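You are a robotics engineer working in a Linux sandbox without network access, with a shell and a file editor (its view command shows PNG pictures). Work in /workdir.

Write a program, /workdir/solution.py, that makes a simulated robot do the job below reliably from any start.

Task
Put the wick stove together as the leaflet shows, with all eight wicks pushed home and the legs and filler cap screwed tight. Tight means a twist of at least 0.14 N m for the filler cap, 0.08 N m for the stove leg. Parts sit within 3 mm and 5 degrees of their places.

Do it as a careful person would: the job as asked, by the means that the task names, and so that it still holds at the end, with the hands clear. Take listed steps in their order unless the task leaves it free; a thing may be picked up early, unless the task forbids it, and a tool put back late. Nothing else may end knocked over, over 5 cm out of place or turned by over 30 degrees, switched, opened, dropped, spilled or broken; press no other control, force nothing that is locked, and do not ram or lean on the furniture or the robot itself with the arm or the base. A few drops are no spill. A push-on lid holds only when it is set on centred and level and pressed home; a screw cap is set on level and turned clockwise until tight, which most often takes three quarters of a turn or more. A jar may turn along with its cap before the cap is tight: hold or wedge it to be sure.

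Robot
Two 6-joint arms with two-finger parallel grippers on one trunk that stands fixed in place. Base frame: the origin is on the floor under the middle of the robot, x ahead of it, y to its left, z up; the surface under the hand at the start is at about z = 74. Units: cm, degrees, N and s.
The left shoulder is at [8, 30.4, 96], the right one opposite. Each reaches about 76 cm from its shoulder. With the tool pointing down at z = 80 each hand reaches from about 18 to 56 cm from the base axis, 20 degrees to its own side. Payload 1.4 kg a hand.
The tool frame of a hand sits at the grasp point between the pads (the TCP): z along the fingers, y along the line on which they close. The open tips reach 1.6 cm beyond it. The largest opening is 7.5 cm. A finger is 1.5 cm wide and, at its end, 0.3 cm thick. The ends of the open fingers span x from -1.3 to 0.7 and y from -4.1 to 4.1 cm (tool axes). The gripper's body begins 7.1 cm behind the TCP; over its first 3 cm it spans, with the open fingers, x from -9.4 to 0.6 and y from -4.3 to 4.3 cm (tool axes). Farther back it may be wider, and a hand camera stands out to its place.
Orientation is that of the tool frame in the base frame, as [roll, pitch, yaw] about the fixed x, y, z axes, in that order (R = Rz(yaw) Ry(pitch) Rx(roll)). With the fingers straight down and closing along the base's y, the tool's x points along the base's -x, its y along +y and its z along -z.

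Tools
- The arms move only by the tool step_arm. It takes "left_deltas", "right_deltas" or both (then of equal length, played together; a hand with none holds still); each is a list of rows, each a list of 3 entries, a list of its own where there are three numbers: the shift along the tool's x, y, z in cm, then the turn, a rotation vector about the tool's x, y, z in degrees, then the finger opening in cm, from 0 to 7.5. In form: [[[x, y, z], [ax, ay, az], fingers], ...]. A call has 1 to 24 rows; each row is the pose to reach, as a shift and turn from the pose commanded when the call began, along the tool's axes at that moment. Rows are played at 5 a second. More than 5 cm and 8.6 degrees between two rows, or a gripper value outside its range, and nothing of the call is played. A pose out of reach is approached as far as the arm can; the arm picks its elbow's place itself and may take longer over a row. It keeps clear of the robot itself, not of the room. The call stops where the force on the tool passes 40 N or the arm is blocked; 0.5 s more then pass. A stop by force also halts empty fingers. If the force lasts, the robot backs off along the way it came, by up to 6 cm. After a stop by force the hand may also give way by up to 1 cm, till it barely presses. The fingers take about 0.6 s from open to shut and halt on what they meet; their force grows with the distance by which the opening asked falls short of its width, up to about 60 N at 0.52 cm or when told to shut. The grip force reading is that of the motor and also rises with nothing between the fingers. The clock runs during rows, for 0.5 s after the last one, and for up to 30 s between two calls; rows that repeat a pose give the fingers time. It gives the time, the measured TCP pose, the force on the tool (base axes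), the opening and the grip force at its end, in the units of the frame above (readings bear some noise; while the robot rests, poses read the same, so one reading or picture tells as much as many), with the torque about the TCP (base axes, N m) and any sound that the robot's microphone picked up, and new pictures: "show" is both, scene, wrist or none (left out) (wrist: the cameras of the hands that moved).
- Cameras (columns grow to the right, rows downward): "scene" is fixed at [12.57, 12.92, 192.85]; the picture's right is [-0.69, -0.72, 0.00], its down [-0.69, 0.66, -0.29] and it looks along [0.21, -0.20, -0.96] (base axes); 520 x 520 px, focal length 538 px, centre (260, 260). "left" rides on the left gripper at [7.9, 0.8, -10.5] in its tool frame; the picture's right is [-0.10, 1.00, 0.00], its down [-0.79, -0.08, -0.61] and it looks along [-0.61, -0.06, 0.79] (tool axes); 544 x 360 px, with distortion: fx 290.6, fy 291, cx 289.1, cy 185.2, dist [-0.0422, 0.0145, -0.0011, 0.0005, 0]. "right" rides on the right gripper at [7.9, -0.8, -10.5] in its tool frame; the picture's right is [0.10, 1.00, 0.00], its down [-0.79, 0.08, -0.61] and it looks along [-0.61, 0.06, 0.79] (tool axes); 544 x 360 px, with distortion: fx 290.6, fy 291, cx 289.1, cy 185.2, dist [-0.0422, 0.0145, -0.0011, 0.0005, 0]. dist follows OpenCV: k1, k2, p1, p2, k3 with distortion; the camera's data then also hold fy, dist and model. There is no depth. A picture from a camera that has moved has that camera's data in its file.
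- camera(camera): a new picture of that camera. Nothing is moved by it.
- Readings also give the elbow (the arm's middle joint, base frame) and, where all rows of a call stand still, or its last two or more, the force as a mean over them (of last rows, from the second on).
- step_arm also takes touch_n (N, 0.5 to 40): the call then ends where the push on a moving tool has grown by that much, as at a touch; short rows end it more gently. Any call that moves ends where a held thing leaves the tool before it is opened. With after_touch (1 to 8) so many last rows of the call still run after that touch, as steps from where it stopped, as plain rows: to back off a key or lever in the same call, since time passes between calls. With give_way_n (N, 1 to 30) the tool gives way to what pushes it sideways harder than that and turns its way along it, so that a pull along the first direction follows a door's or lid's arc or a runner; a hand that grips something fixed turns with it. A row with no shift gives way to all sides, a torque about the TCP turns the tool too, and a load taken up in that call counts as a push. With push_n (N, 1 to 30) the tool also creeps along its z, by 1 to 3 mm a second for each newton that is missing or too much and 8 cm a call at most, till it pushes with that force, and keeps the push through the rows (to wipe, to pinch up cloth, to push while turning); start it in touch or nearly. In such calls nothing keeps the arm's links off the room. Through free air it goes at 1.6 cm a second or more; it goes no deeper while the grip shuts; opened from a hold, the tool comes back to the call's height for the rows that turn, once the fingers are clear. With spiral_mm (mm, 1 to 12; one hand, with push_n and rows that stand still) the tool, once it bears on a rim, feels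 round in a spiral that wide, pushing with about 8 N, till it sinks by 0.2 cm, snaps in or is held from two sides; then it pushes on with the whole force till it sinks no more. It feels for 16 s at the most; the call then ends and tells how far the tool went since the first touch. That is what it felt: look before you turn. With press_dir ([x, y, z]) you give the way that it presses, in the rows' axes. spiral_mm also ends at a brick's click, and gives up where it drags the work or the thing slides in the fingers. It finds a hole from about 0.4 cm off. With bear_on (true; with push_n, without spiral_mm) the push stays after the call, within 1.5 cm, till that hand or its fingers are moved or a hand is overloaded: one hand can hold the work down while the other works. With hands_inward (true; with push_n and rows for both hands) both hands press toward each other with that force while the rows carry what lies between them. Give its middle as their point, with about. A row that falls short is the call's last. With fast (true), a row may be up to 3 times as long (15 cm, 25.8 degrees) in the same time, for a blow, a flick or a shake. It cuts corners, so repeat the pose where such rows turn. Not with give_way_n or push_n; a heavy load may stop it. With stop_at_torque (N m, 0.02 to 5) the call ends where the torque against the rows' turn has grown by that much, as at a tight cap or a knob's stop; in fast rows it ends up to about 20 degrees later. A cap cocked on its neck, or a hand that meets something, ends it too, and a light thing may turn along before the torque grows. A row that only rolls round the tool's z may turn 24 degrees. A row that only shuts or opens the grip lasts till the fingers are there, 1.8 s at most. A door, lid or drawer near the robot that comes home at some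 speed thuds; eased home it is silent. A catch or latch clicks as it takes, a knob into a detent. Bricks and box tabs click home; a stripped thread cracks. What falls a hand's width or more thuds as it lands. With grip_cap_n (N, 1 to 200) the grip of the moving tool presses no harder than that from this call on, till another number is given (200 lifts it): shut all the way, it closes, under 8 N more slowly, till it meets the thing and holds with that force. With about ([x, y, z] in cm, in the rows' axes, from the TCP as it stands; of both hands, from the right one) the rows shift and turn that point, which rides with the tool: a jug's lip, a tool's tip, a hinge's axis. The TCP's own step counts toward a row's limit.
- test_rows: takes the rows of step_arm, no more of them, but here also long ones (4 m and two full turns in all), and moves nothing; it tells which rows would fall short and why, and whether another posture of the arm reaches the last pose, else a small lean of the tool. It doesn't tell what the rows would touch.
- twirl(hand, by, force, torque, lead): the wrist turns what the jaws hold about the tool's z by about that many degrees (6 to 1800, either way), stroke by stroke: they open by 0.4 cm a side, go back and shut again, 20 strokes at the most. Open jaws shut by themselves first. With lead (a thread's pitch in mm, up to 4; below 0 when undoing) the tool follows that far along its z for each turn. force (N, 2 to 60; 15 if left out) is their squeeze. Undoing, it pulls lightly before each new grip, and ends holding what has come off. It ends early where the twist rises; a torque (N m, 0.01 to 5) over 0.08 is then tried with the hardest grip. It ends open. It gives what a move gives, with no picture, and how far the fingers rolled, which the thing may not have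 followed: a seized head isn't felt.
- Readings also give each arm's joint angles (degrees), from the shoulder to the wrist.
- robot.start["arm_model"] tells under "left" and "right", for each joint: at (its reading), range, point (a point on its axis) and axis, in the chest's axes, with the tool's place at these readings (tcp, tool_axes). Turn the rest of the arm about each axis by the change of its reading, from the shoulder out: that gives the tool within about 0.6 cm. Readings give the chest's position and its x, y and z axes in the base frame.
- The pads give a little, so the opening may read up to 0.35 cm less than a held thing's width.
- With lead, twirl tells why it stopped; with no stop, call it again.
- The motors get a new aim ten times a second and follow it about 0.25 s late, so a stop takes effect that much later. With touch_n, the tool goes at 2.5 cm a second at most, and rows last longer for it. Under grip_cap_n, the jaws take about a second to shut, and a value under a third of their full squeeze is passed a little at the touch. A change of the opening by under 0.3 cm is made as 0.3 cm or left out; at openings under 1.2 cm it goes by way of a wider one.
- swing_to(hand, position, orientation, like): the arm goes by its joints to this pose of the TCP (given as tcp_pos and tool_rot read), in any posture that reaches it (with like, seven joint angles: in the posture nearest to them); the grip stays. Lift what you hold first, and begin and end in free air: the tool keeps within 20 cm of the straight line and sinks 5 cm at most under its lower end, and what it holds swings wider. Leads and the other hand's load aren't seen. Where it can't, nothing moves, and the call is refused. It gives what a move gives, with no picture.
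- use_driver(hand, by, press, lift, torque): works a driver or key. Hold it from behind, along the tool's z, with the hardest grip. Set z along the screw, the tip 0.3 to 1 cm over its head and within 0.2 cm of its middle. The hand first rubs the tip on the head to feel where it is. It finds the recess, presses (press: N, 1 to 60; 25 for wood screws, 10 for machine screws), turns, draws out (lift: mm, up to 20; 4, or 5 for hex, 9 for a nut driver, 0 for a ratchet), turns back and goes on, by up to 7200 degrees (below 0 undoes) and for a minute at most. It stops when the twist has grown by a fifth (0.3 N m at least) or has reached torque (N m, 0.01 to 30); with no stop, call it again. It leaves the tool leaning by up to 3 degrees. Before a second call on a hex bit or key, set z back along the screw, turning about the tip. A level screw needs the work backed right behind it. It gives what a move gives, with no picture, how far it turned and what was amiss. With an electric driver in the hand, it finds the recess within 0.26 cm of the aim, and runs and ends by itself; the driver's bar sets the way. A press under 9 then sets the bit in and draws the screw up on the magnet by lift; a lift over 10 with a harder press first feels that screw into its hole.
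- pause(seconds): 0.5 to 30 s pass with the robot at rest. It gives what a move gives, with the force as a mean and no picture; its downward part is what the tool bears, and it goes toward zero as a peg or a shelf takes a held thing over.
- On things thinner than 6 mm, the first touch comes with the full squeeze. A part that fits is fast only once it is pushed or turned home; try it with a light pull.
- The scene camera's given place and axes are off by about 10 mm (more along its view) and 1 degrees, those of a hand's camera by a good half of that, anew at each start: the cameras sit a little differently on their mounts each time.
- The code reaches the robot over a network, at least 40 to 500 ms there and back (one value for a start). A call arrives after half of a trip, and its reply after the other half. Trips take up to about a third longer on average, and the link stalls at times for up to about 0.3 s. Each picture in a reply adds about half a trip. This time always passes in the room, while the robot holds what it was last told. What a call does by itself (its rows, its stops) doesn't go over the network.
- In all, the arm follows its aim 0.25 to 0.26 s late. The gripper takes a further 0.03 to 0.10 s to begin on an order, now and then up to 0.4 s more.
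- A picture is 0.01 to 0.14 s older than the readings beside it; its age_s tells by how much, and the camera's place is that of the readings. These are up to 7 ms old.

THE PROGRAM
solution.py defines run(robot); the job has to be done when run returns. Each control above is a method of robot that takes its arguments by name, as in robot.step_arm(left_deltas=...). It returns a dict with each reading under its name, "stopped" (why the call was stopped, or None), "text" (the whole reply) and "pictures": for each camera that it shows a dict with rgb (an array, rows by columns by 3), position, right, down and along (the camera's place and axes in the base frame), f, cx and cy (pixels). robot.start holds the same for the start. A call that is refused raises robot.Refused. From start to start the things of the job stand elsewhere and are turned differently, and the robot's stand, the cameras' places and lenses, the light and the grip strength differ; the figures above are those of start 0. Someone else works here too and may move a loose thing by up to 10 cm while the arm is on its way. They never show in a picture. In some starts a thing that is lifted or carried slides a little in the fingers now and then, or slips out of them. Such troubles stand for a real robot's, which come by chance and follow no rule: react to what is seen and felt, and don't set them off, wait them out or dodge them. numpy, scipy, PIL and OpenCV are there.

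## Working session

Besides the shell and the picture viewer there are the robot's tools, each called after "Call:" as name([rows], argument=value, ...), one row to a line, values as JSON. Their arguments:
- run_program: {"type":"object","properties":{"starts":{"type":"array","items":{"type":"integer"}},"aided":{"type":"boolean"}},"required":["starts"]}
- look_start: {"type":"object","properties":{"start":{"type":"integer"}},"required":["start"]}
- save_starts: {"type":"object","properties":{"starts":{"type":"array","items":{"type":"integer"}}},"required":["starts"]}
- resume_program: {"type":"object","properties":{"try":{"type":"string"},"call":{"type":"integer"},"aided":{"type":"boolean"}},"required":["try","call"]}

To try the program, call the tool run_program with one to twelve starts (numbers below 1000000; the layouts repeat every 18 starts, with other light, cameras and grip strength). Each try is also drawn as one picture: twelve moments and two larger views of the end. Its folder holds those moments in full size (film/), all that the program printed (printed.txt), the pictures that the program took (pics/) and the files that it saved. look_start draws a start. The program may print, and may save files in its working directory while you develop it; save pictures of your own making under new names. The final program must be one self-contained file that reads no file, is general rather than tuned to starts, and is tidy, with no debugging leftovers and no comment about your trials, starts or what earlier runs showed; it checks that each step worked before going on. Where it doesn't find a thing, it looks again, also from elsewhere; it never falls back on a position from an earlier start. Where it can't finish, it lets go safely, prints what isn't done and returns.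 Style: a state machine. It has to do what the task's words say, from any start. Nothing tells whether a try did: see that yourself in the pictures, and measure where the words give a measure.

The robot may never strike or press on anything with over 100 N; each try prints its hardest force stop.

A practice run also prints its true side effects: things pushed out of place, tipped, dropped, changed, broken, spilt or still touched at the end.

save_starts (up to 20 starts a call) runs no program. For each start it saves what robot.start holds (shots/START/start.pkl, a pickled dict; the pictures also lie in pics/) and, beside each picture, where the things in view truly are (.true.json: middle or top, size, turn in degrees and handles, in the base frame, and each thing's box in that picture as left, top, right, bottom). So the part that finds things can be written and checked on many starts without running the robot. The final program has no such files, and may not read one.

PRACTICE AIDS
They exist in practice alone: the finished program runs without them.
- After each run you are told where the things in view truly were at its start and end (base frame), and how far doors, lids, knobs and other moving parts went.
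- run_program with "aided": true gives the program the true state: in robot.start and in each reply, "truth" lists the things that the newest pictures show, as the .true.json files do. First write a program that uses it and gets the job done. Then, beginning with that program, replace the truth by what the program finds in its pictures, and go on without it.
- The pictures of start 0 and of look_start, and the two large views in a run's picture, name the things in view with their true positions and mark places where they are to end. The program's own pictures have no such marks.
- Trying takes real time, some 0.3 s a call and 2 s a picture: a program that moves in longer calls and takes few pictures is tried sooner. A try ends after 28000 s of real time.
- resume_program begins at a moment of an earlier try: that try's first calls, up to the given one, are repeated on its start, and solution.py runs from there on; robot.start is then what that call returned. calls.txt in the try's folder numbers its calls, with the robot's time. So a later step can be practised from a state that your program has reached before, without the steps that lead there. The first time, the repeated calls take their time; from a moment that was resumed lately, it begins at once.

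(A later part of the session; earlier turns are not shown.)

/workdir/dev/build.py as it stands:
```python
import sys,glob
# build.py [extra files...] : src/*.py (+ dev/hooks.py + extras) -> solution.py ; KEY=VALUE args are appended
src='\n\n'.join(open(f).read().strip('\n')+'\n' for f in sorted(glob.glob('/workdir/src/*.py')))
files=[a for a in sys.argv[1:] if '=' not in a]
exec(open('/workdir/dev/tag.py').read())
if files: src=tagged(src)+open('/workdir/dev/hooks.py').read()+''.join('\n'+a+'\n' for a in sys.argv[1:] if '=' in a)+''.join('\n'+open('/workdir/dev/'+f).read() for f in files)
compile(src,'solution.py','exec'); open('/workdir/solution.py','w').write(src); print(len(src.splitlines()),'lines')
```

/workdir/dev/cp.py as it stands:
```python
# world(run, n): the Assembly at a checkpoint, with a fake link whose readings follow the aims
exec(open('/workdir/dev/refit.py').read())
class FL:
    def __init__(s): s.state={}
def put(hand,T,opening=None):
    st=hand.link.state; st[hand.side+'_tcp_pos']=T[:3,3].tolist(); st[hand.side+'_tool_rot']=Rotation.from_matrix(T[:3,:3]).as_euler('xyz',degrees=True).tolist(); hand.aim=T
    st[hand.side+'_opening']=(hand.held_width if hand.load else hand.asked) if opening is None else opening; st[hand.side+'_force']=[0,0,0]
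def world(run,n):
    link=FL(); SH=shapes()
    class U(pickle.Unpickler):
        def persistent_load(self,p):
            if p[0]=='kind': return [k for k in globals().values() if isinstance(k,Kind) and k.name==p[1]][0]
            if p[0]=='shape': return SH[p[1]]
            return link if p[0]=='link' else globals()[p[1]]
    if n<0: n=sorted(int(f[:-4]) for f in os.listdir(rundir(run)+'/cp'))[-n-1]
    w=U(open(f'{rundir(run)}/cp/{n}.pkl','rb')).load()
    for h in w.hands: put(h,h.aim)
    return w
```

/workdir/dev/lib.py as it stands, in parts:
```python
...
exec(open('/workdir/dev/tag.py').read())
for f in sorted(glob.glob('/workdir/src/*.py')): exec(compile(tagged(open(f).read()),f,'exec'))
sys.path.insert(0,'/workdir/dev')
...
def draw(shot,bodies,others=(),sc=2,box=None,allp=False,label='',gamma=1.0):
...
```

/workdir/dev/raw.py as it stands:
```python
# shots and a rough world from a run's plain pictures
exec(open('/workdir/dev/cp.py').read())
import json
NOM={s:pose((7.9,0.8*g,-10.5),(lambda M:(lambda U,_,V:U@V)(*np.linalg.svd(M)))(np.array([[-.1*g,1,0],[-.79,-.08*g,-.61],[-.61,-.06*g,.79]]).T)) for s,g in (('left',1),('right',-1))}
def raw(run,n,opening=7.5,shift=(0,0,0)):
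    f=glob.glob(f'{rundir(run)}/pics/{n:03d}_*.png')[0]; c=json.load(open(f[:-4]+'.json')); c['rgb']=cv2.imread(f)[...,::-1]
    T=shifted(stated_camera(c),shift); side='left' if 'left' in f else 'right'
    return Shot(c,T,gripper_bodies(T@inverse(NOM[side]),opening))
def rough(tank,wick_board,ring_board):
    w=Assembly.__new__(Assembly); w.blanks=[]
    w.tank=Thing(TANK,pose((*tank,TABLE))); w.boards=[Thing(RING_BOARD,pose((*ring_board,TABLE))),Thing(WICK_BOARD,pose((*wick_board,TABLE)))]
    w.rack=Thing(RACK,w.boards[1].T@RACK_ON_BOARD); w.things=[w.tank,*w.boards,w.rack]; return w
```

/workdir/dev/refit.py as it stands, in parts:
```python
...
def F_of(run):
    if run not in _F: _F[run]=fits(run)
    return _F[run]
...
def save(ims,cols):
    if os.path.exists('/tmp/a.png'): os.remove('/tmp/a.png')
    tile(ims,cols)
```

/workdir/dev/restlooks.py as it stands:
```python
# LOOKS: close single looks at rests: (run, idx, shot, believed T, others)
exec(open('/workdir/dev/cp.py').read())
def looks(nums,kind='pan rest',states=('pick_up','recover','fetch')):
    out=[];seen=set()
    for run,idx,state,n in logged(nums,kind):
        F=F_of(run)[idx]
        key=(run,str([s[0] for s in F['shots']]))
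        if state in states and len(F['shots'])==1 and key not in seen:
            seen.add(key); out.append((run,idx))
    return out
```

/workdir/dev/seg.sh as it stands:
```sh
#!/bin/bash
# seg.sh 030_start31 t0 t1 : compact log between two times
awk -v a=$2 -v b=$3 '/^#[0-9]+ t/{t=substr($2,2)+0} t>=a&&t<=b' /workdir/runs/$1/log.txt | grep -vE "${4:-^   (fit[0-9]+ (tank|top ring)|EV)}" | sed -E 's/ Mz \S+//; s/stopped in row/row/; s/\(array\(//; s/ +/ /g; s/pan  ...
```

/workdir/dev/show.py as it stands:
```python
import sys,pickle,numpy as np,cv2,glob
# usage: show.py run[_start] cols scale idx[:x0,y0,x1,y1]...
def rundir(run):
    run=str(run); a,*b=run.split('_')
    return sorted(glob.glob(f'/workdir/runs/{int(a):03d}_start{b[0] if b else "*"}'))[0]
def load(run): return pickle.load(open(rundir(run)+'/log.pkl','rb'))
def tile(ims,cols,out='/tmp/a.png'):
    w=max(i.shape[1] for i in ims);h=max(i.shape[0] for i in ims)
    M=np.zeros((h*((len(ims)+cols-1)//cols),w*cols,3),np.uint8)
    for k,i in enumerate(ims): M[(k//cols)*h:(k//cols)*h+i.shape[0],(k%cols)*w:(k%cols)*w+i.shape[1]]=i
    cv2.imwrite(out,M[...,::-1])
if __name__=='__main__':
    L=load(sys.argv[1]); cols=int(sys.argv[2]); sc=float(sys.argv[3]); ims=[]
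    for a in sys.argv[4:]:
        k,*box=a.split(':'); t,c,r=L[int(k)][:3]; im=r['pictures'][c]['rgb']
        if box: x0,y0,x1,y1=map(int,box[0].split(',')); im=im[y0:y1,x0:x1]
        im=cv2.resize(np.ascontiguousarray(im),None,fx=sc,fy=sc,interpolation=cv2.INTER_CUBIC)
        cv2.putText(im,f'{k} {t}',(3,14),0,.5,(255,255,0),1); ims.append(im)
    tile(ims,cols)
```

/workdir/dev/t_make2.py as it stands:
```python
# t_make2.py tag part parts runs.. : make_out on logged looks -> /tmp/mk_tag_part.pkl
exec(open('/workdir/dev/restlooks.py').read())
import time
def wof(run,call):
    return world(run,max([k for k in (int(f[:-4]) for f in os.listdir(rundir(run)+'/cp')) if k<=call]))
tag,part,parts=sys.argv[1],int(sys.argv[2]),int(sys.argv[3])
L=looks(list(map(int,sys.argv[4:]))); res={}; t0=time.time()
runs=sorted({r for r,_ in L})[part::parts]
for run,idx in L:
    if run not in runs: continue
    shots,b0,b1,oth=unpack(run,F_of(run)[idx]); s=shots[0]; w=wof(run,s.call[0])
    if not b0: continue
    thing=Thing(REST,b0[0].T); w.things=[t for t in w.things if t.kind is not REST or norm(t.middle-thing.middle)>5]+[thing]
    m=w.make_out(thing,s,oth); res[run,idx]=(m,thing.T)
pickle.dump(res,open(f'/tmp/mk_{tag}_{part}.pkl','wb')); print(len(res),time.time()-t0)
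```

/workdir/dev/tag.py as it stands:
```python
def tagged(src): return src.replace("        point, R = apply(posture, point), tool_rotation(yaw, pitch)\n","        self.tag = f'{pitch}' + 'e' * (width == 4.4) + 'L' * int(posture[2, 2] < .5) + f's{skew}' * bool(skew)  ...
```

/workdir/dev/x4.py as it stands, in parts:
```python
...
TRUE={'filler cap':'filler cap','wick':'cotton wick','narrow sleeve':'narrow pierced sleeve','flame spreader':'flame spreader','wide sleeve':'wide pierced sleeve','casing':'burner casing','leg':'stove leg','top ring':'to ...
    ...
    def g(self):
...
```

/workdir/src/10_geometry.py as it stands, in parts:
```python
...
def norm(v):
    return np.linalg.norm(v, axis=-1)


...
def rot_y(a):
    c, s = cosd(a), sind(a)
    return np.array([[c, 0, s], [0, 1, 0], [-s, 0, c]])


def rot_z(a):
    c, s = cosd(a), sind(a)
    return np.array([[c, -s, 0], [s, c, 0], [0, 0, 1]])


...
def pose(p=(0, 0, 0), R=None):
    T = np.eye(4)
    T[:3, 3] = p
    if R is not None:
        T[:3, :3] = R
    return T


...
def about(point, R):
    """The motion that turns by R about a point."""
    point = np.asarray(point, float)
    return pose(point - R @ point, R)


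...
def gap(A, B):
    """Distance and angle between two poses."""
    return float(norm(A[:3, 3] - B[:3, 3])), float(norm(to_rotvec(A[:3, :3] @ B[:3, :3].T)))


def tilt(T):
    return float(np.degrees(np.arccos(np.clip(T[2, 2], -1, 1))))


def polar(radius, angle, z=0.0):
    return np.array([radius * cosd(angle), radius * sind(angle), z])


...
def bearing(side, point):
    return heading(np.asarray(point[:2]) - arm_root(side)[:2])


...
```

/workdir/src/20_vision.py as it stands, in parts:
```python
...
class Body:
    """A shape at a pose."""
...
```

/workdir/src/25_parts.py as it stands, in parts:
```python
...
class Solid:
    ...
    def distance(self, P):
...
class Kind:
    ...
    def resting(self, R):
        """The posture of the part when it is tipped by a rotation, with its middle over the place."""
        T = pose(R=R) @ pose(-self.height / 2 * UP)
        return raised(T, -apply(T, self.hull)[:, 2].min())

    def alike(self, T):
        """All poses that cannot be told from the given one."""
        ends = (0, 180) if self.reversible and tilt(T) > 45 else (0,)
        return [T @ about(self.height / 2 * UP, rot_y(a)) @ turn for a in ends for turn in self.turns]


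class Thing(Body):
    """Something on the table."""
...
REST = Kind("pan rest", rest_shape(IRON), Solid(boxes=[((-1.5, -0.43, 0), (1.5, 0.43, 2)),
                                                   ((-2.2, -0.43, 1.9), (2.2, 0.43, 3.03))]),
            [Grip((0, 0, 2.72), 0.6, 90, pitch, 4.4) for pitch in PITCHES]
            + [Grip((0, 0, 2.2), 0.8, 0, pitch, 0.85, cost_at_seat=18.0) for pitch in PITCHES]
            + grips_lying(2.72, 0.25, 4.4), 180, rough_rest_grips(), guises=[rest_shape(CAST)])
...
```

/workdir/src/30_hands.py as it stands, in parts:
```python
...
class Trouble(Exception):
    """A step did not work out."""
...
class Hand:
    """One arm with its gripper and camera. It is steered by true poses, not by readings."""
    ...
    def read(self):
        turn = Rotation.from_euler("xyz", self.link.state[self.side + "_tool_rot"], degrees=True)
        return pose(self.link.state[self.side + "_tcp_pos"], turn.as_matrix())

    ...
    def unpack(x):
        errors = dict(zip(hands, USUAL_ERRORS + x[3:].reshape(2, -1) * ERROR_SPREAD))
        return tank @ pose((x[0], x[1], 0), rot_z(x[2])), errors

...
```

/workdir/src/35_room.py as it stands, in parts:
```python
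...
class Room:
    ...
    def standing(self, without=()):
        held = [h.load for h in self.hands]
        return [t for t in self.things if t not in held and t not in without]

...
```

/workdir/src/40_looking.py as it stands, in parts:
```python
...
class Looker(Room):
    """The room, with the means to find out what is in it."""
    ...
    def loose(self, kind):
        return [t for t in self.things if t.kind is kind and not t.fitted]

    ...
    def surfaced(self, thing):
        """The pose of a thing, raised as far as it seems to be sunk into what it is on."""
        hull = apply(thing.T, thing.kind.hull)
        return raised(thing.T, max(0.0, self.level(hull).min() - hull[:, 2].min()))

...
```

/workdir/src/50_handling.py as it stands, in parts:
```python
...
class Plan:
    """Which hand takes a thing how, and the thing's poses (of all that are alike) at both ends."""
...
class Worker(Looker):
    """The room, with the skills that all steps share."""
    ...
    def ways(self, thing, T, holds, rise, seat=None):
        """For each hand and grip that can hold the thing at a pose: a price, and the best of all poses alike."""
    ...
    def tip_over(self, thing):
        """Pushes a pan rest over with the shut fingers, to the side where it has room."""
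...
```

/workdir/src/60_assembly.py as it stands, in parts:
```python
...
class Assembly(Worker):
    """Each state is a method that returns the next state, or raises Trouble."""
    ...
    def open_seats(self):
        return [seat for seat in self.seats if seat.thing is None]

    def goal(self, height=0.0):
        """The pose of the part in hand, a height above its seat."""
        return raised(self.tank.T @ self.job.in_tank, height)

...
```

```bash
cd /workdir && cat > dev/x8.py <<'E'
# after x4.py: stands one or two rests on their ends first
_fetch=Assembly.fetch; STOOD=[]
def stand(self):
    holds=[(h,g) for h in self.hands for g in REST.rough_grips if g.width==0.85 and g.slack<0.7 and abs(g.T[2,1])<0.05 and abs(g.T[0,3])>0.9 and g.T[0,3]*g.T[0,2]<0 and abs(g.T[0,2])>0.33]
    best=None
    for thing in [t for t in self.loose(REST) if tilt(t.T)<20]:
        starts=self.ways(thing,self.surfaced(thing),holds,3.0)
        if not starts: continue
        for x in (-9,-3,3,9):
          for y in (-8,2,9):
            P=self.boards[1].place+(x,y,1)
            if self.distance(np.array([P+polar(r,a,.8) for r in (1.5,3) for a in range(0,360,30)]),self.standing([thing])).min()<.5: continue
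            for a in (0,180):
                p=Plan(thing,starts,self.ways(thing,pose(P,rot_z(bearing('right',P)+a))@REST.resting(rot_y(74)),list(starts),3.0))
                if p.price<(best.price if best else np.inf): best=p
    return best
def fetch(self):
    if self.seat.kind is REST and self.seat not in STOOD and len(STOOD)<2:
        STOOD.append(self.seat); p=stand(self); note('   STAND',p and (p.price,p.goal[:3,3]))
        if p: p.direct=False; p.stand=True; self.job=p; return self.pick_up
    return _fetch(self)
Assembly.fetch=fetch
_over=Assembly.stop_over
def stop_over(self):
    r=_over(self)
    if getattr(self.job,'stand',0):
        t=self.job.thing; t.T=pose(t.middle+(1,2,3)); t.lost=True; note('!! TROUBLE STOOD'); raise Trouble('stood')
    return r
Assembly.stop_over=stop_over
_tip=Worker.tip_over
def _t(self,thing):
    note('   TIP',thing.middle,round(tilt(thing.T))); _tip(self,thing); note('   TIPPED',thing.middle)
Worker.tip_over=_t
_bears=Looker.bears_out
def _bo(self,thing):
    note('   CANDIDATE',thing.middle,round(tilt(thing.T))); r=_bears(self,thing)
    note('   BEARS',r,thing.middle,round(tilt(thing.T)),[(t['centre'],t.get('tilt')) for t in self.hands[0].link.state.get('truth',[]) if t['name']==TRUE[thing.kind.name] and t.get('tilt',0)>20]); return r
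Looker.bears_out=_bo
_mo=Looker.make_out
def _m(self,thing,*a):
    r=_mo(self,thing,*a); note('   MADE',round(r,2),thing.middle,round(tilt(thing.T))); return r
Looker.make_out=_m
E
cat > /tmp/t4.py <<'E'
exec(open('/workdir/dev/cp.py').read())
note=print; exec(open('/workdir/dev/x8.py').read().split('def fetch')[0])
class Stop(Exception): pass
for run in sys.argv[1:]:
    for n in range(-1,-40,-1):
        w=world(run,n)
        if w.open_seats() and w.open_seats()[0].kind is REST: break
    t=time.time(); p=stand(w); print(run,p and (round(p.price,1),p.goal[:3,3]),f'{time.time()-t:.0f}s')
    if p:
        p.thing.T=p.goal@pose(); Hand.grip=lambda *a:0
        def mv(h,T): print('   tip',h.side,T[:3,3]-p.thing.middle,T[:3,2],f'{time.time()-t:.1f}s'); raise Stop
        w.move=mv
        for a in (0,60,100):
            p.thing.T=about(p.goal[:3,3],rot_z(a))@p.goal; t=time.time()
            try: w.tip_over(p.thing)
            except Stop: pass
E
python3 /tmp/t4.py 38_110 38_117 38_120 38_121; cat /tmp/old.txt /tmp/new.txt
```

```text
38_110 (np.float64(8.1), array([ 33.22, -30.86,  76.59])) 3s
   tip right [0.08 2.5  4.6 ] [ 0.  0. -1.] 0.9s
   tip right [-1.86  1.8   4.5 ] [-0.17 -0.3  -0.94] 1.1s
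   tip right [2.47 0.36 4.6 ] [ 0.  0. -1.] 0.7s
38_117 (np.float64(5.1), array([ 42.22, -21.35,  76.59])) 9s
   tip right [-0.58  2.43  4.6 ] [ 0.  0. -1.] 0.7s
   tip right [-2.4   0.71  4.6 ] [ 0.  0. -1.] 0.6s
   tip right [-2.29 -0.99  4.6 ] [ 0.  0. -1.] 1.0s
38_120 (np.float64(7.5), array([ 69.88, -17.9 ,  76.59])) 5s
   tip right [-1.67  2.23  4.03] [ 0.75  0.14 -0.64] 0.5s
   tip right [-3.57  0.62  4.03] [ 0.76  0.13 -0.64] 0.6s
   tip right [-3.55 -1.09  4.03] [ 0.76  0.13 -0.64] 0.4sTraceback (most recent call last):
  File "/tmp/t4.py", line 6, in <module>
    w=world(run,n)
  File "<string>", line 15, in world
IndexError: list index out of range
```

```bash
cd /workdir; for i in $(seq 50); do [ -s /tmp/new.txt ] && break; sleep 8; done; cat /tmp/old.txt /tmp/new.txt; cat > /tmp/t5.py <<'E'
exec(open('/workdir/dev/restlooks.py').read())
A,B=(pickle.load(open(f'/tmp/mk_{t}_0.pkl','rb')) for t in ('old','new')); ims=[]
print(np.percentile([v[0] for v in A.values()],(3,10,25,50,75)),np.percentile([v[0] for v in B.values()],(3,10,25,50,75)))
for k in A:
    (ma,Ta),(mb,Tb)=A[k],B[k]; d=norm(Thing(REST,Ta).middle-Thing(REST,Tb).middle); r=min(gap(Ta,T)[1] for T in REST.alike(Tb))
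    if (ma>.62)!=(mb>.62) or (d>.3 or r>6) and mb>.62:
        shots,b0,b1,oth=unpack(k[0],F_of(k[0])[k[1]])
        for m,T in (A[k],B[k]): ims.append(draw(shots[0],[Body(REST.guises[1],T)],oth,sc=1,box=(160,130),gamma=.8,label=f"{k[0]}:{k[1]} {tilt(T):.0f} {m*100:.0f}"))
print(len(ims)//2); save(ims[:56],8)
E
python3 /tmp/t5.py
```

```text
Traceback (most recent call last):
  File "/tmp/t5.py", line 2, in <module>
    A,B=(pickle.load(open(f'/tmp/mk_{t}_0.pkl','rb')) for t in ('old','new')); ims=[]
    ^^^
  File "/tmp/t5.py", line 2, in <genexpr>
    A,B=(pickle.load(open(f'/tmp/mk_{t}_0.pkl','rb')) for t in ('old','new')); ims=[]
                     ~~~~^^^^^^^^^^^^^^^^^^^^^^^^^^^
FileNotFoundError: [Errno 2] No such file or directory: '/tmp/mk_old_0.pkl'
```

View /tmp/a.png

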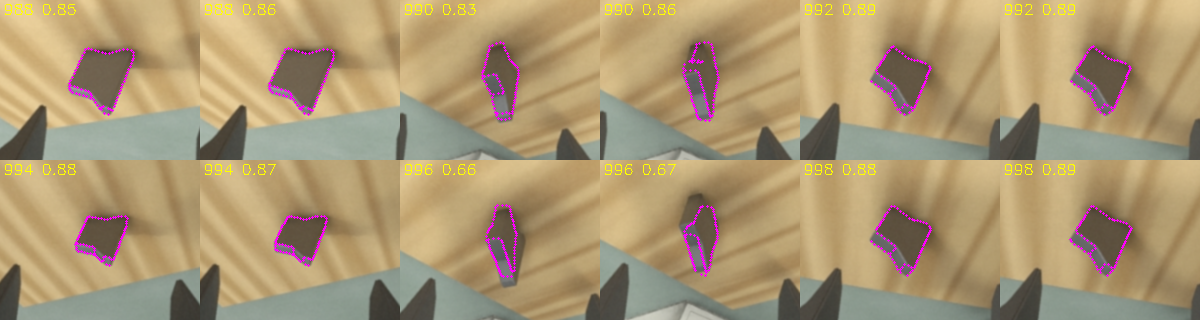

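```bash
cd /workdir && ps aux | grep t_make2 | head -3 | cut -c1-150; free -m | head -2; cat > /tmp/t6.py <<'E'
exec(open('/workdir/dev/restlooks.py').read())
import collections
print(collections.Counter(r for r,_ in looks([34,35,36,37,38])))
E
time python3 /tmp/t6.py; cat /tmp/old.txt /tmp/new.txt
```

```text
agent     9589  0.0  0.0   4320  2668 ?        S    11:56   0:00 grep t_make2
               total        used        free      shared  buff/cache   available
Mem:            3984        1444        2366          13         446        2540
Counter({'37_9': 312, '36_72': 101, '37_5': 86, '37_2': 25, '37_1': 22, '38_110': 20, '37_6': 19, '38_115': 17, '36_77': 16, '38_116': 16, '38_118': 12, '38_120': 10, '34_56': 9, '37_3': 9, '34_54': 8, '34_55': 8, '34_59': 8, '36_87': 8, '34_66': 7, '34_67': 7, '35_68': 7, '36_73': 7, '38_117': 7, '34_57': 6, '34_58': 6, '35_63': 6, '35_64': 6, '35_71': 6, '36_76': 6, '38_111': 6, '35_60': 5, '35_101': 3, '36_105': 3, '36_88': 3})
real	0m8.709s
user	0m4.921s
sys	0m0.443s
```

```bash
cd /workdir && kill 9394 9470; sed -i "s#glob.glob('/workdir/src/\*.py')#glob.glob(os.environ.get('SRC','/workdir/src')+'/*.py')#" dev/lib.py; sed -i "s/    if run not in runs: continue/    if run not in runs or sum(r==run for r,_ in res)>=7: continue/" dev/t_make2.py; ls bak/src_run040 | head -3
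SRC=/workdir/bak/src_run040 OMP_NUM_THREADS=1 timeout 400 python3 dev/t_make2.py old 0 1 34 35 36 37 38 & OMP_NUM_THREADS=1 timeout 400 python3 dev/t_make2.py new 0 1 34 35 36 37 38; wait; python3 /tmp/t5.py
```

```text
10_geometry.py
20_vision.py
25_parts.py
Traceback (most recent call last):
  File "/tmp/t5.py", line 2, in <module>
    A,B=(pickle.load(open(f'/tmp/mk_{t}_0.pkl','rb')) for t in ('old','new')); ims=[]
    ^^^
  File "/tmp/t5.py", line 2, in <genexpr>
    A,B=(pickle.load(open(f'/tmp/mk_{t}_0.pkl','rb')) for t in ('old','new')); ims=[]
                     ~~~~^^^^^^^^^^^^^^^^^^^^^^^^^^^
FileNotFoundError: [Errno 2] No such file or directory: '/tmp/mk_old_0.pkl'
```

View /tmp/a.png

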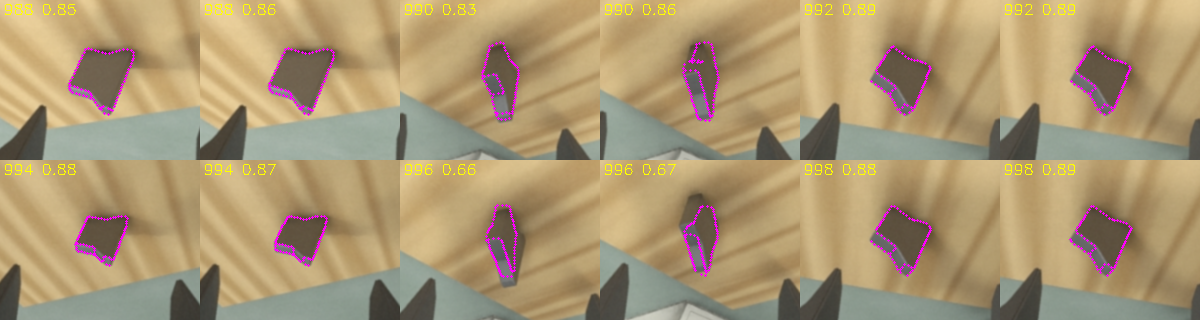

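```bash
cd /workdir && python3 - <<'E'
s=open('dev/t_make2.py').read()
s=s.replace("res[run,idx]=(m,thing.T)\n","res[run,idx]=(m,thing.T)\n    if time.time()-t0>210: break\n").replace(">=7: continue",">=4: continue")
open('dev/t_make2.py','w').write(s)
E
SRC=/workdir/bak/src_run040 OMP_NUM_THREADS=1 python3 dev/t_make2.py old 0 1 38 36 35 34 & OMP_NUM_THREADS=1 python3 dev/t_make2.py new 0 1 38 36 35 34; wait; sed -i 's/^for k in A:/for k in filter(B.get,A):/' /tmp/t5.py; python3 /tmp/t5.py
```

```text
81 214.75422549247742
38 221.61812806129456
[0.65 0.75 0.82 0.87 0.9 ] [0.66 0.78 0.84 0.92 0.98]
0
Traceback (most recent call last):
  File "/tmp/t5.py", line 9, in <module>
    print(len(ims)//2); save(ims[:56],8)
                        ~~~~^^^^^^^^^^^^
  File "<string>", line 28, in save
  File "/workdir/dev/show.py", line 8, in tile
    w=max(i.shape[1] for i in ims);h=max(i.shape[0] for i in ims)
ValueError: max() iterable argument is empty
```

```bash
cd /workdir && python3 dev/build.py x4.py x8.py 'SKIP=[CAP,WICK,NARROW,SPREADER,WIDE,CASING]' LIMIT=1900
```

```text
2885 lines
```

Call:
run_program(starts=[209,211,201,212], aided=true)

```text
start 209: the program ran to its end; ended at 981 s after 587 calls; force stops 0; side effects: none; picture: runs/042_start209/film.png
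truly, at the start (base frame, cm): stove tank middle [53.5, 8.0, 79.0], turned -90.0 degrees; cotton wick middle [40.5, -8.7, 80.2], turned -90.0 degrees; cotton wick middle [40.5, -12.2, 80.2], turned -90.0 degrees; cotton wick middle [40.5, -15.7, 80.2], turned -90.0 degrees; cotton wick middle [40.5, -19.2, 80.2], turned -90.0 degrees; cotton wick middle [40.5, -22.7, 80.2], turned -90.0 degrees; cotton wick middle [40.5, -26.2, 80.2], turned -90.0 degrees; cotton wick middle [40.5, -29.7, 80.2], turned -90.0 degrees; cotton wick middle [40.5, -33.2, 80.2], turned -90.0 degrees; narrow pierced sleeve middle [53.6, -7.0, 78.5], turned -73.0 degrees; flame spreader middle [49.5, -19.0, 76.3], turned -90.0 degrees; wide pierced sleeve middle [73.8, -20.5, 79.5], turned 54.0 degrees; burner casing middle [61.5, -38.1, 80.9], turned -175.0 degrees; top ring middle [59.5, 35.5, 77.0], turned -90.0 degrees; pan rest middle [52.0, -38.9, 75.5], turned -73.0 degrees; pan rest middle [60.6, -25.1, 76.5], turned 69.0 degrees
truly, at the end (base frame, cm): stove tank middle [49.1, 8.2, 79.0], turned -82.0 degrees; cotton wick middle [40.5, -8.7, 80.2], turned -90.0 degrees; cotton wick middle [40.5, -12.2, 80.2], turned -90.0 degrees; cotton wick middle [40.5, -15.7, 80.2], turned -90.0 degrees; cotton wick middle [40.5, -19.2, 80.2], turned -90.0 degrees; cotton wick middle [40.5, -22.7, 80.2], turned -90.0 degrees; cotton wick middle [40.5, -26.2, 80.2], turned -90.0 degrees; cotton wick middle [40.5, -29.7, 80.2], turned -90.0 degrees; cotton wick middle [40.5, -33.2, 80.2], turned -90.0 degrees; narrow pierced sleeve middle [53.6, -7.0, 78.5], turned -73.0 degrees; flame spreader middle [49.5, -19.0, 76.3], turned -90.0 degrees; wide pierced sleeve middle [73.8, -20.5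, 79.5], turned 54.0 degrees; burner casing middle [61.5, -38.1, 80.9], turned -175.0 degrees; top ring middle [45.6, 14.0, 81.5], turned -75.0 degrees; pan rest middle [52.0, -38.9, 75.5], turned -73.0 degrees; pan rest middle [60.6, -25.1, 76.5], turned 69.0 degrees
carry: the top ring slipped out of the fingers
recover: no top ring is to be found
fetch: no top ring is to be found
fetch: no top ring is to be found
fetch: no top ring is to be found
Not fitted: top ring, pan rest, pan rest, pan rest

start 211: the program ran to its end; ended at 788 s after 317 calls; force stops 0; side effects: none; picture: runs/042_start211/film.png
truly, at the start (base frame, cm): stove tank middle [45.0, 13.0, 79.0], turned -89.0 degrees; cotton wick middle [30.5, -3.8, 80.2], turned -90.0 degrees; cotton wick middle [30.5, -7.3, 80.2], turned -90.0 degrees; cotton wick middle [30.5, -10.8, 80.2], turned -90.0 degrees; cotton wick middle [30.5, -14.3, 80.2], turned -90.0 degrees; cotton wick middle [30.5, -17.8, 80.2], turned -90.0 degrees; cotton wick middle [30.5, -21.3, 80.2], turned -90.0 degrees; cotton wick middle [30.5, -24.8, 80.2], turned -90.0 degrees; cotton wick middle [30.5, -28.3, 80.2], turned -90.0 degrees; narrow pierced sleeve middle [38.0, -2.4, 78.5], turned 61.0 degrees; flame spreader middle [39.5, -14.0, 76.3], turned -90.0 degrees; wide pierced sleeve middle [48.8, -11.9, 79.9], turned 0.0 degrees; burner casing middle [45.6, -28.6, 81.2], turned -145.0 degrees; top ring middle [49.5, 39.6, 77.0], turned -90.0 degrees; pan rest middle [26.6, -21.4, 75.5], turned 89.0 degrees; pan rest middle [26.0, -12.1, 74.4], turned -63.0 degrees
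truly, at the end (base frame, cm): stove tank middle [26.8, 21.9, 79.0], turned -142.0 degrees; cotton wick middle [30.4, -3.8, 80.2], turned -90.0 degrees; cotton wick middle [30.5, -7.3, 80.2], turned -90.0 degrees; cotton wick middle [30.5, -10.8, 80.2], turned -90.0 degrees; cotton wick middle [30.5, -14.3, 80.2], turned -90.0 degrees; cotton wick middle [30.5, -17.8, 80.2], turned -90.0 degrees; cotton wick middle [30.5, -21.3, 80.2], turned -90.0 degrees; cotton wick middle [30.5, -24.8, 80.2], turned -90.0 degrees; cotton wick middle [30.5, -28.3, 80.2], turned -90.0 degrees; narrow pierced sleeve middle [34.2, -9.5, 78.5], turned 83.0 degrees; flame spreader middle [39.5, -14.0, 76.3], turned -90.0 degrees; wide pierced sleeve middle [49.0, -12.7, 79.9], turned 2.0 degrees; burner casing middle [45.6, -28.6, 81.2], turned -145.0 degrees; top ring middle [47.5, 42.9, 77.0], turned -101.0 degrees; pan rest middle [26.6, -21.4, 75.5], turned 89.0 degrees; pan rest middle [26.0, -12.1, 74.4], turned -63.0 degrees
fasten: the fingers lost the leg
inspect: the leg does not sit right
inspect: the leg does not sit right
carry: the left arm was held up
carry: the left arm was held up
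stop_over: the left arm was held up
stop_over: the left arm was held up
stop_over: the leg slipped out of the fingers
pick_up: the leg is not where it was
pick_up: the leg is not where it was
insert: the stove is not where it was
try_again: the stove is not where it was
try_again: the stove is not where it was
give_up: the left arm was held up
give_up: the left arm was held up
finish: the left arm was held up
Not fitted: leg, leg, leg, top ring, pan rest, pan rest, pan rest

start 201: the program ran to its end; ended at 1773 s after 719 calls; force stops 0; side effects: none; picture: runs/042_start201/film.png
truly, at the start (base frame, cm): stove tank middle [48.8, 4.1, 79.0], turned -89.0 degrees; cotton wick middle [35.5, -13.8, 80.2], turned -90.0 degrees; cotton wick middle [35.5, -17.3, 80.2], turned -90.0 degrees; cotton wick middle [35.5, -20.8, 80.2], turned -90.0 degrees; cotton wick middle [35.5, -24.3, 80.2], turned -90.0 degrees; cotton wick middle [35.5, -27.8, 80.2], turned -90.0 degrees; cotton wick middle [35.5, -31.3, 80.2], turned -90.0 degrees; cotton wick middle [35.5, -34.8, 80.2], turned -90.0 degrees; cotton wick middle [35.5, -38.3, 80.2], turned -90.0 degrees; narrow pierced sleeve middle [44.1, -11.7, 78.5], turned -105.0 degrees; flame spreader middle [44.5, -24.0, 76.3], turned -90.0 degrees; wide pierced sleeve middle [58.0, -17.5, 79.9], turned -90.0 degrees; burner casing middle [56.7, -39.1, 81.2], turned -40.0 degrees; top ring middle [52.6, 29.7, 77.0], turned -92.0 degrees; pan rest middle [34.9, -42.7, 75.5], turned 148.0 degrees; pan rest middle [35.9, -6.9, 74.4], turned -129.0 degrees
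truly, at the end (base frame, cm): stove tank middle [48.8, 4.1, 79.0], turned -90.0 degrees; cotton wick middle [35.5, -13.7, 80.2], turned -90.0 degrees; cotton wick middle [35.5, -17.2, 80.2], turned -90.0 degrees; cotton wick middle [35.5, -20.7, 80.2], turned -90.0 degrees; cotton wick middle [35.5, -24.2, 80.2], turned -90.0 degrees; cotton wick middle [35.5, -27.7, 80.2], turned -90.0 degrees; cotton wick middle [35.5, -31.2, 80.2], turned -90.0 degrees; cotton wick middle [35.5, -34.7, 80.2], turned -90.0 degrees; cotton wick middle [35.5, -38.2, 80.2], turned -90.0 degrees; narrow pierced sleeve middle [43.7, -9.8, 78.1], turned -110.0 degrees; flame spreader middle [44.5, -24.0, 76.3], turned -90.0 degrees; wide pierced sleeve middle [58.0, -17.5, 79.9], turned -90.0 degrees; burner casing middle [56.7, -39.1, 81.2], turned -40.0 degrees; top ring middle [48.9, 4.2, 93.1], turned -90.0 degrees; pan rest middle [46.0, -15.8, 75.4], turned -86.0 degrees; pan rest middle [53.1, 11.5, 94.1], turned -120.0 degrees
stop_over: stood
fetch: no hand can bring the pan rest to its place
fetch: no hand can bring the pan rest to its place
fetch: no hand can bring the pan rest to its place
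fetch: no hand can bring the pan rest to its place
fetch: no hand can bring the pan rest to its place
fetch: no hand can bring the pan rest to its place
fetch: no hand can bring the pan rest to its place
fetch: no hand can bring the pan rest to its place
fetch: no hand can bring the pan rest to its place
fetch: no hand can bring the pan rest to its place
fetch: no hand can bring the pan rest to its place
fetch: no hand can bring the pan rest to its place
fetch: no hand can bring the pan rest to its place
Not fitted: pan rest

start 212: the program ran to its end; ended at 814 s after 419 calls; force stops 0; side effects: none; picture: runs/042_start212/film.png
truly, at the start (base frame, cm): stove tank middle [45.4, 14.9, 79.0], turned -88.0 degrees; cotton wick middle [30.5, -3.7, 80.2], turned -90.0 degrees; cotton wick middle [30.5, -7.2, 80.2], turned -90.0 degrees; cotton wick middle [30.5, -10.7, 80.2], turned -90.0 degrees; cotton wick middle [30.5, -14.2, 80.2], turned -90.0 degrees; cotton wick middle [30.5, -17.7, 80.2], turned -90.0 degrees; cotton wick middle [30.5, -21.2, 80.2], turned -90.0 degrees; cotton wick middle [30.5, -24.7, 80.2], turned -90.0 degrees; cotton wick middle [30.5, -28.2, 80.2], turned -90.0 degrees; narrow pierced sleeve middle [31.9, -33.2, 77.5], turned -10.0 degrees; flame spreader middle [39.5, -14.0, 76.3], turned -90.0 degrees; wide pierced sleeve middle [44.7, -3.9, 79.9], turned 12.0 degrees; burner casing middle [51.9, -23.8, 81.2], turned -174.0 degrees; top ring middle [47.2, 42.4, 77.0], turned -93.0 degrees; pan rest middle [49.8, -33.1, 75.5], turned -13.0 degrees; pan rest middle [41.5, -22.8, 76.5], turned -53.0 degrees
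truly, at the end (base frame, cm): stove tank middle [45.4, 15.0, 79.0], turned -87.0 degrees; cotton wick middle [30.5, -3.7, 80.2], turned -90.0 degrees; cotton wick middle [30.5, -7.2, 80.2], turned -90.0 degrees; cotton wick middle [30.5, -10.7, 80.2], turned -90.0 degrees; cotton wick middle [30.5, -14.2, 80.2], turned -90.0 degrees; cotton wick middle [30.5, -17.7, 80.2], turned -90.0 degrees; cotton wick middle [30.5, -21.2, 80.2], turned -90.0 degrees; cotton wick middle [30.5, -24.7, 80.2], turned -90.0 degrees; cotton wick middle [30.5, -28.2, 80.2], turned -90.0 degrees; narrow pierced sleeve middle [31.9, -33.2, 77.5], turned -10.0 degrees; flame spreader middle [39.5, -14.0, 76.3], turned -90.0 degrees; wide pierced sleeve middle [44.9, -0.6, 79.8], turned 8.0 degrees; burner casing middle [51.9, -23.8, 81.2], turned -174.0 degrees; top ring middle [45.4, 15.0, 93.1], turned -87.0 degrees; pan rest middle [49.8, -33.1, 75.5], turned -13.0 degrees; pan rest middle [56.3, -5.0, 76.8], turned -157.0 degrees
stop_over: stood
lay_flat: no hand can tip the pan rest over
lay_flat: no hand can tip the pan rest over
lay_flat: no hand can tip the pan rest over
lay_flat: no hand can tip the pan rest over
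lay_flat: no hand can tip the pan rest over
lay_flat: no hand can tip the pan rest over
lay_flat: no hand can tip the pan rest over
lay_flat: no hand can tip the pan rest over
lay_flat: no hand can tip the pan rest over
lay_flat: no hand can tip the pan rest over
lay_flat: no hand can tip the pan rest over
lay_flat: no hand can tip the pan rest over
Not fitted: pan rest, pan rest, pan rest
```

```bash
cd /workdir; dev/sum.sh 042 211 | cut -c1-400; W=130 dev/seg.sh 042_start211 150 400 '^   (EV|fit[0-9]+ tank)|^THING' | head -130
```

```text
=== 211
#56 105s 
end t 788 leg(29,45) l20 p !fingers lost leg@257 68d I[0.05 0.59 0.56] I[0.06 0.83 0.19] !leg does not sit right@308 72d I[0.16 1.01 0.29] I[1.07 0.01 0.49] !leg does not sit right@364 leg(55,14) l30 !left arm was held up@395 !left arm was held up@400 !left arm was held up@409 !left arm was held up@414 !leg slipped out of fingers@418 leg(29,50) l30 V !leg is not where it was@497 leg(30,39) l30 V !
#63 t150 r 6x 6.2cm 33d > 42.19,-4.52,97.97 F 3,2,-0 o 7.49 
-- insert leg 
 PECK
 fit73 leg [64, 65] a=0.83 n=246 d=-0.42,0.09,0.08 r=0.2,0.9,0.0
 fit74 leg [64, 65] a=0.80 n=243 d=0.03,-0.02,-0.21 r=0.0,0.9,0.0
 fit75 leg [64, 65] a=0.66 n=247 d=0.08,-0.00,-0.09 r=0.3,0.2,-0.0
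 fit76 leg [64, 65] a=0.73 n=235 d=0.50,-0.11,0.07 r=0.1,0.6,0.0
 fit77 leg [64, 65] a=0.65 n=249 d=-0.37,0.09,0.20 r=0.3,0.3,-0.0
 OFF [0.45 1.28 0.91]
#66 t154 l 3x 1.3cm 1d > 53.30,12.12,94.52 F 4,-1,-0 o 1.47 
#67 t156 l 6x 0.0cm 0d > 53.31,12.21,94.50 F 3,-1,1 o 1.47 
#68 t158 l 6x 0.2cm 0d > 53.61,12.22,94.91 F 4,-3,0 o 1.47 
#69 t160 l 6x 0.3cm 0d > 53.34,12.24,94.50 F 3,-0,-1 o 1.47 
 fit80 leg [70, 71] a=0.77 n=237 d=-0.24,0.06,-0.06 r=0.3,1.2,-0.0
 fit81 leg [70, 71] a=0.78 n=236 d=0.22,-0.04,-0.35 r=0.3,1.0,-0.0
 fit82 leg [70, 71] a=0.65 n=247 d=0.28,-0.05,-0.24 r=0.4,0.3,-0.0
 fit83 leg [70, 71] a=0.53 n=241 d=0.16,-0.07,-0.39 r=0.0,1.4,-0.0
 fit84 leg [70, 71] a=0.64 n=247 d=-0.16,0.05,0.06 r=0.4,0.4,-0.0
 OFF [ 0.06 -0.31 0.48]
#72 t164 l 6x 0.3cm 0d > 53.21,12.27,94.79 F -3,1,-1 o 1.47 
#73 t167 l 9x 1.2cm 0d > 53.22,12.29,93.47 F 2,-0,-0 o 1.47 
 fit87 leg [74, 75] a=0.71 n=240 d=-0.09,0.02,-0.07 r=0.2,0.6,-0.0
 fit88 leg [74, 75] a=0.72 n=238 d=0.34,-0.08,-0.37 r=0.2,0.6,0.0
 fit89 leg [74, 75] a=0.58 n=232 d=0.42,-0.07,-0.15 r=0.2,-0.8,-0.0
 fit90 leg [74, 75] a=0.46 n=233 d=0.24,-0.02,-0.47 r=0.4,1.7,-0.0
 fit91 leg [74, 75] a=0.61 n=240 d=-0.14,0.05,-0.01 r=0.6,0.7,-0.0
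 fit92 leg [74, 75] a=0.71 n=240 d=0.14,-0.03,-0.01 r=-0.1,-0.5,0.0
 OFF [ 0.1 -0.15 0.37]
#76 t171 l 2x 0.4cm 1d touch_=16 > 53.30,12.33,93.28 F -5,1,-2 o 1.47 
-- fasten leg 
#77 t174 l 9x 0.7cm 65d stop_a=0.3 > 53.88,12.43,93.12 F 8,-2,3 o 1.47 
#78 t175 l 1x 0.0cm 0d > 53.52,12.55,92.89 F 4,-2,2 o 2.78 
#79 t177 l 6x 0.8cm 130d fast=True > 53.76,11.90,93.12 F -10,5,-3 o 2.78 
#80 t178 l 1x 0.0cm 0d > 54.16,11.73,93.22 F 6,-3,4 o 1.5 
#81 t181 l 8x 0.8cm 130d fast=True stop_a=0.15 > 53.79,12.43,93.10 F -11,3,-0 o 1.47 
#82 t182 l 1x 0.0cm 0d > 53.37,12.66,92.97 F 3,-2,0 o 2.78 
#83 t184 l 6x 0.8cm 130d fast=True > 53.73,11.93,93.08 F -11,5,-2 o 2.78 
#84 t185 l 1x 0.0cm 0d > 54.11,11.71,93.10 F 6,-3,3 o 1.47 
#85 t189 l 8x 0.8cm 130d fast=True stop_a=0.15 > 53.81,12.69,93.02 F 13,-3,2 o 1.47 
#86 t190 l 1x 0.0cm 0d > 53.27,12.81,93.04 F -5,1,-2 o 2.78 
#87 t192 l 6x 0.8cm 130d fast=True > 53.72,12.04,92.96 F -8,4,-2 o 2.78 
#88 t193 l 1x 0.0cm 0d > 54.17,11.88,93.10 F -5,3,1 o 1.5 
#89 t196 l 8x 0.8cm 130d fast=True stop_a=0.15 > 53.80,12.74,92.98 F -11,3,-0 o 1.5 
#90 t197 l 1x 0.0cm 0d > 53.51,12.77,92.96 F 5,-1,-0 o 2.78 
#91 t199 l 6x 0.8cm 130d fast=True > 53.67,11.99,93.12 F 7,-2,2 o 2.78 
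#92 t200 l 1x 0.0cm 0d > 54.05,11.79,93.17 F -6,3,-0 o 1.47 
#93 t203 l 8x 0.8cm 130d fast=True stop_a=0.15 > 53.79,12.87,93.12 F 10,-3,2 o 1.47 
#94 t204 l 1x 0.0cm 0d > 53.49,12.77,93.06 F -2,0,-1 o 2.78 
#95 t207 l 6x 0.8cm 130d fast=True > 53.72,12.00,92.97 F -6,3,-1 o 2.78 
#96 t208 l 1x 0.0cm 0d > 54.04,11.89,93.07 F -4,3,-0 o 1.47 
#97 t211 l 8x 0.8cm 130d fast=True stop_a=0.15 > 53.85,12.92,93.01 F -7,1,0 o 1.47 
#98 t212 l 1x 0.0cm 0d > 53.37,12.79,93.01 F 12,-3,2 o 2.78 
#99 t215 l 6x 0.8cm 130d fast=True > 53.57,11.97,92.95 F 11,-4,2 o 2.78 
#100 t216 l 1x 0.0cm 0d > 53.97,11.81,92.96 F -5,3,0 o 1.5 
#101 t219 l 8x 0.8cm 130d fast=True stop_a=0.15 > 53.99,12.53,93.04 F -9,2,-1 o 1.47 
#102 t220 l 1x 0.0cm 0d > 53.63,12.69,93.03 F 13,-3,2 o 2.78 
#103 t222 l 6x 0.8cm 130d fast=True > 54.02,11.52,93.14 F -9,4,-3 o 2.82 
#104 t223 l 1x 0.0cm 0d > 54.45,11.58,93.22 F -3,0,-0 o 1.54 
#105 t230 l 19x 0.8cm 130d fast=False stop_a=0.15 > 54.15,12.45,93.20 F -8,2,-0 o 1.5 
#106 t231 l 1x 0.0cm 0d > 53.77,12.62,93.15 F -0,-0,0 o 2.82 
#107 t233 l 6x 0.8cm 130d fast=True > 54.07,11.43,93.19 F -10,4,-2 o 2.82 
#108 t234 l 1x 0.0cm 0d > 54.50,11.32,93.27 F -3,0,0 o 1.5 
#109 t241 l 19x 0.8cm 130d fast=False stop_a=0.15 > 53.90,12.86,93.17 F 5,0,2 o 1.47 STOP row 17 (left hand): the torque grew by t
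#110 t242 l 1x 0.0cm 0d > 53.82,12.82,93.08 F 5,-1,1 o 2.75 
#111 t243 l 1x 0.8cm 23d fast=True > 53.11,12.32,93.12 F 9,-1,2 o 2.78 
#112 t244 l 1x 0.0cm 0d > 53.44,12.48,93.23 F -2,2,1 o 1.47 
#113 t249 l 12x 0.4cm 45d fast=False stop_a=0.3 > 54.05,12.61,93.28 F -2,1,0 o 1.44 STOP row 11 (left hand): the torque grew by th
#114 t250 l 1x 0.0cm 0d > 54.02,12.58,93.24 F 3,-0,1 o 2.75 
#115 t251 l 2x 0.9cm 36d fast=True > 53.18,12.34,93.12 F 8,-3,1 o 2.75 
#116 t252 l 1x 0.0cm 0d > 53.15,12.32,93.09 F -1,2,0 o 1.44 
#117 t257 l 12x 0.4cm 45d fast=False stop_a=0.3 > 53.40,13.29,93.19 F -1,1,0 o 0.0 STOP row 8 (left hand): the held thing left the
!! TROUBLE the fingers lost the leg
-- recover leg 
#118 t258 l 1x 0.0cm 0d > 53.40,13.29,93.18 F -2,1,0 o 0.0 
#119 t259 l 1x 0.0cm 0d > 53.37,13.25,93.16 F 1,-2,1 o 2.82 
#120 t260 l 3x 4.0cm 0d > 53.34,13.27,97.17 F -6,2,-3 o 2.82 
-- regrip leg 
#122 t264 l 10x 2.2cm 46d > 54.21,11.18,97.45 F -6,2,-3 o 2.82 
#124 t267 l 8x 19.6cm 13d > 34.73,12.59,99.00 F 2,-1,1 o 7.49 
#126 t271 l 8x 19.4cm 12d > 54.19,11.56,97.36 F -7,3,-3 o 7.49 
#127 t273 l 6x 4.2cm 0d > 54.08,11.41,93.16 F 6,-1,2 o 7.49 
#128 t275 l 6x 0.0cm 0d > 54.14,11.47,93.33 F -4,2,-1 o 7.49 
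#129 t276 l 1x 0.0cm 0d > 54.13,11.43,93.33 F 5,-1,4 o 1.5 
-- fasten leg 
#130 t278 l 9x 0.7cm 65d stop_a=0.3 > 54.07,11.67,93.31 F 5,-2,3 o 1.47 STOP row 4 (left hand): the torque grew by the amount aske
#131 t280 l 1x 0.0cm 0d > 54.05,11.69,93.27 F 2,-0,0 o 2.78 
#132 t281 l 4x 0.7cm 79d fast=True > 54.70,11.01,92.98 F -7,4,-3 o 2.78 
#133 t282 l 1x 0.0cm 0d > 55.10,10.81,93.05 F 6,-4,3 o 1.5 
#134 t284 l 8x 0.8cm 125d fast=True stop_a=0.15 > 55.02,11.29,93.02 F -9,4,-6 o 1.5 STOP row 3 (left hand): the torque grew by the
#135 t285 l 1x 0.0cm 0d > 55.03,11.29,93.01 F 4,-2,-0 o 2.78 
#136 t286 l 1x 0.6cm 1d fast=True > 54.31,11.35,92.93 F -7,4,-2 o 2.78 
#137 t287 l 1x 0.0cm 0d > 54.50,11.16,93.04 F -2,1,0 o 1.5 
#138 t292 l 24x 0.6cm 86d fast=False stop_a=0.3 > 53.95,11.71,92.94 F 2,-1,1 o 1.47 STOP row 10 (left hand): the torque grew by th
#139 t293 l 1x 0.0cm 0d > 53.96,11.70,92.96 F -0,-0,-0 o 2.78 
#140 t294 l 1x 0.4cm 1d fast=True > 54.32,11.40,93.17 F -11,5,-2 o 2.78 
#141 t296 l 1x 0.0cm 0d > 54.33,11.47,93.18 F 5,-1,3 o 1.47 
#142 t297 l 23x 0.6cm 77d fast=False stop_a=0.3 > 54.36,11.59,93.21 F -5,1,-4 o 1.47 STOP row 3 (left hand): the torque grew by th
 SCREWED 68
-- release leg 
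#143 t298 l 1x 0.0cm 0d > 54.35,11.58,93.22 F -5,1,-3 o 1.47 
#144 t299 l 1x 0.0cm 0d > 54.37,11.57,93.28 F -4,2,-2 o 2.78 
#145 t301 l 3x 4.5cm 0d > 54.26,11.55,97.78 F -10,4,-4 o 2.78 
-- inspect leg 
 fit99 leg [147, 148] a=0.54 n=304 d=-0.01,-0.05,0.59 r=0.4,0.4,0.0
 fit100 leg [147, 148] a=0.53 n=305 d=0.45,-0.10,0.31 r=0.3,0.4,0.0
 fit101 leg [147, 148] a=0.51 n=299 d=-0.47,0.00,0.86 r=0.4,0.6,-0.0
 fit102 leg [147, 148] a=0.39 n=294 d=0.37,-0.04,0.55 r=0.3,0.3,0.0
 fit103 leg [147, 148] a=0.52 n=306 d=0.08,-0.15,0.37 r=0.2,-0.1,-0.0
 fit104 leg [147, 148] a=0.54 n=304 d=-0.01,-0.05,0.59 r=0.4,0.4,0.0
 fit105 leg [147, 148] a=0.54 n=301 d=-0.07,-0.03,0.54 r=0.5,1.0,-0.0
 INSPECT [0.05 0.59 0.56]
#149 t308 r 5x 9.6cm 20d > 35.75,-1.54,104.11 F -0,-1,-2 o 7.49 
 fit108 leg [150, 151] a=0.48 n=321 d=-0.03,-0.05,0.24 r=0.2,-0.0,0.0
 fit109 leg [150, 151] a=0.48 n=320 d=0.41,-0.10,-0.05 r=0.2,-0.1,0.0
 fit110 leg [150, 151] a=0.49 n=321 d=-0.47,-0.01,0.50 r=0.2,0.1,-0.0
 fit111 leg [150, 151] a=0.49 n=318 d=0.86,-0.14,-0.84 r=0.2,-0.2,0.0
 fit112 leg [150, 151] a=0.50 n=321 d=-0.92,0.04,0.77 r=0.3,0.1,-0.0
 fit113 leg [150, 151] a=0.48 n=321 d=-0.03,-0.05,0.24 r=0.2,-0.0,0.0
 fit114 leg [150, 151] a=0.49 n=320 d=-0.02,-0.05,0.26 r=0.2,-0.2,-0.0
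 INSPECT [0.06 0.83 0.19]
!! TROUBLE the leg does not sit right
-- recover leg 
#152 t314 l 1x 0.2cm 0d > 54.24,11.45,98.03 F -7,3,-3 o 2.78 
#153 t315 l 1x 0.0cm 0d > 54.24,11.45,98.04 F -5,2,-3 o 2.78 
#154 t316 l 3x 4.0cm 0d > 54.71,11.39,100.45 F -4,0,0 o 2.78 
-- regrip leg 
#156 t319 l 3x 3.8cm 10d > 54.26,11.63,96.31 F 7,-2,2 o 2.78 
#157 t321 l 6x 1.8cm 1d > 54.34,11.74,98.22 F 4,-2,2 o 2.78 
#159 t324 l 8x 20.9cm 26d > 36.09,21.80,96.97 F 2,-0,2 o 7.46 
#161 t328 l 8x 20.6cm 27d > 54.37,12.01,98.50 F -5,4,-2 o 7.46 
```

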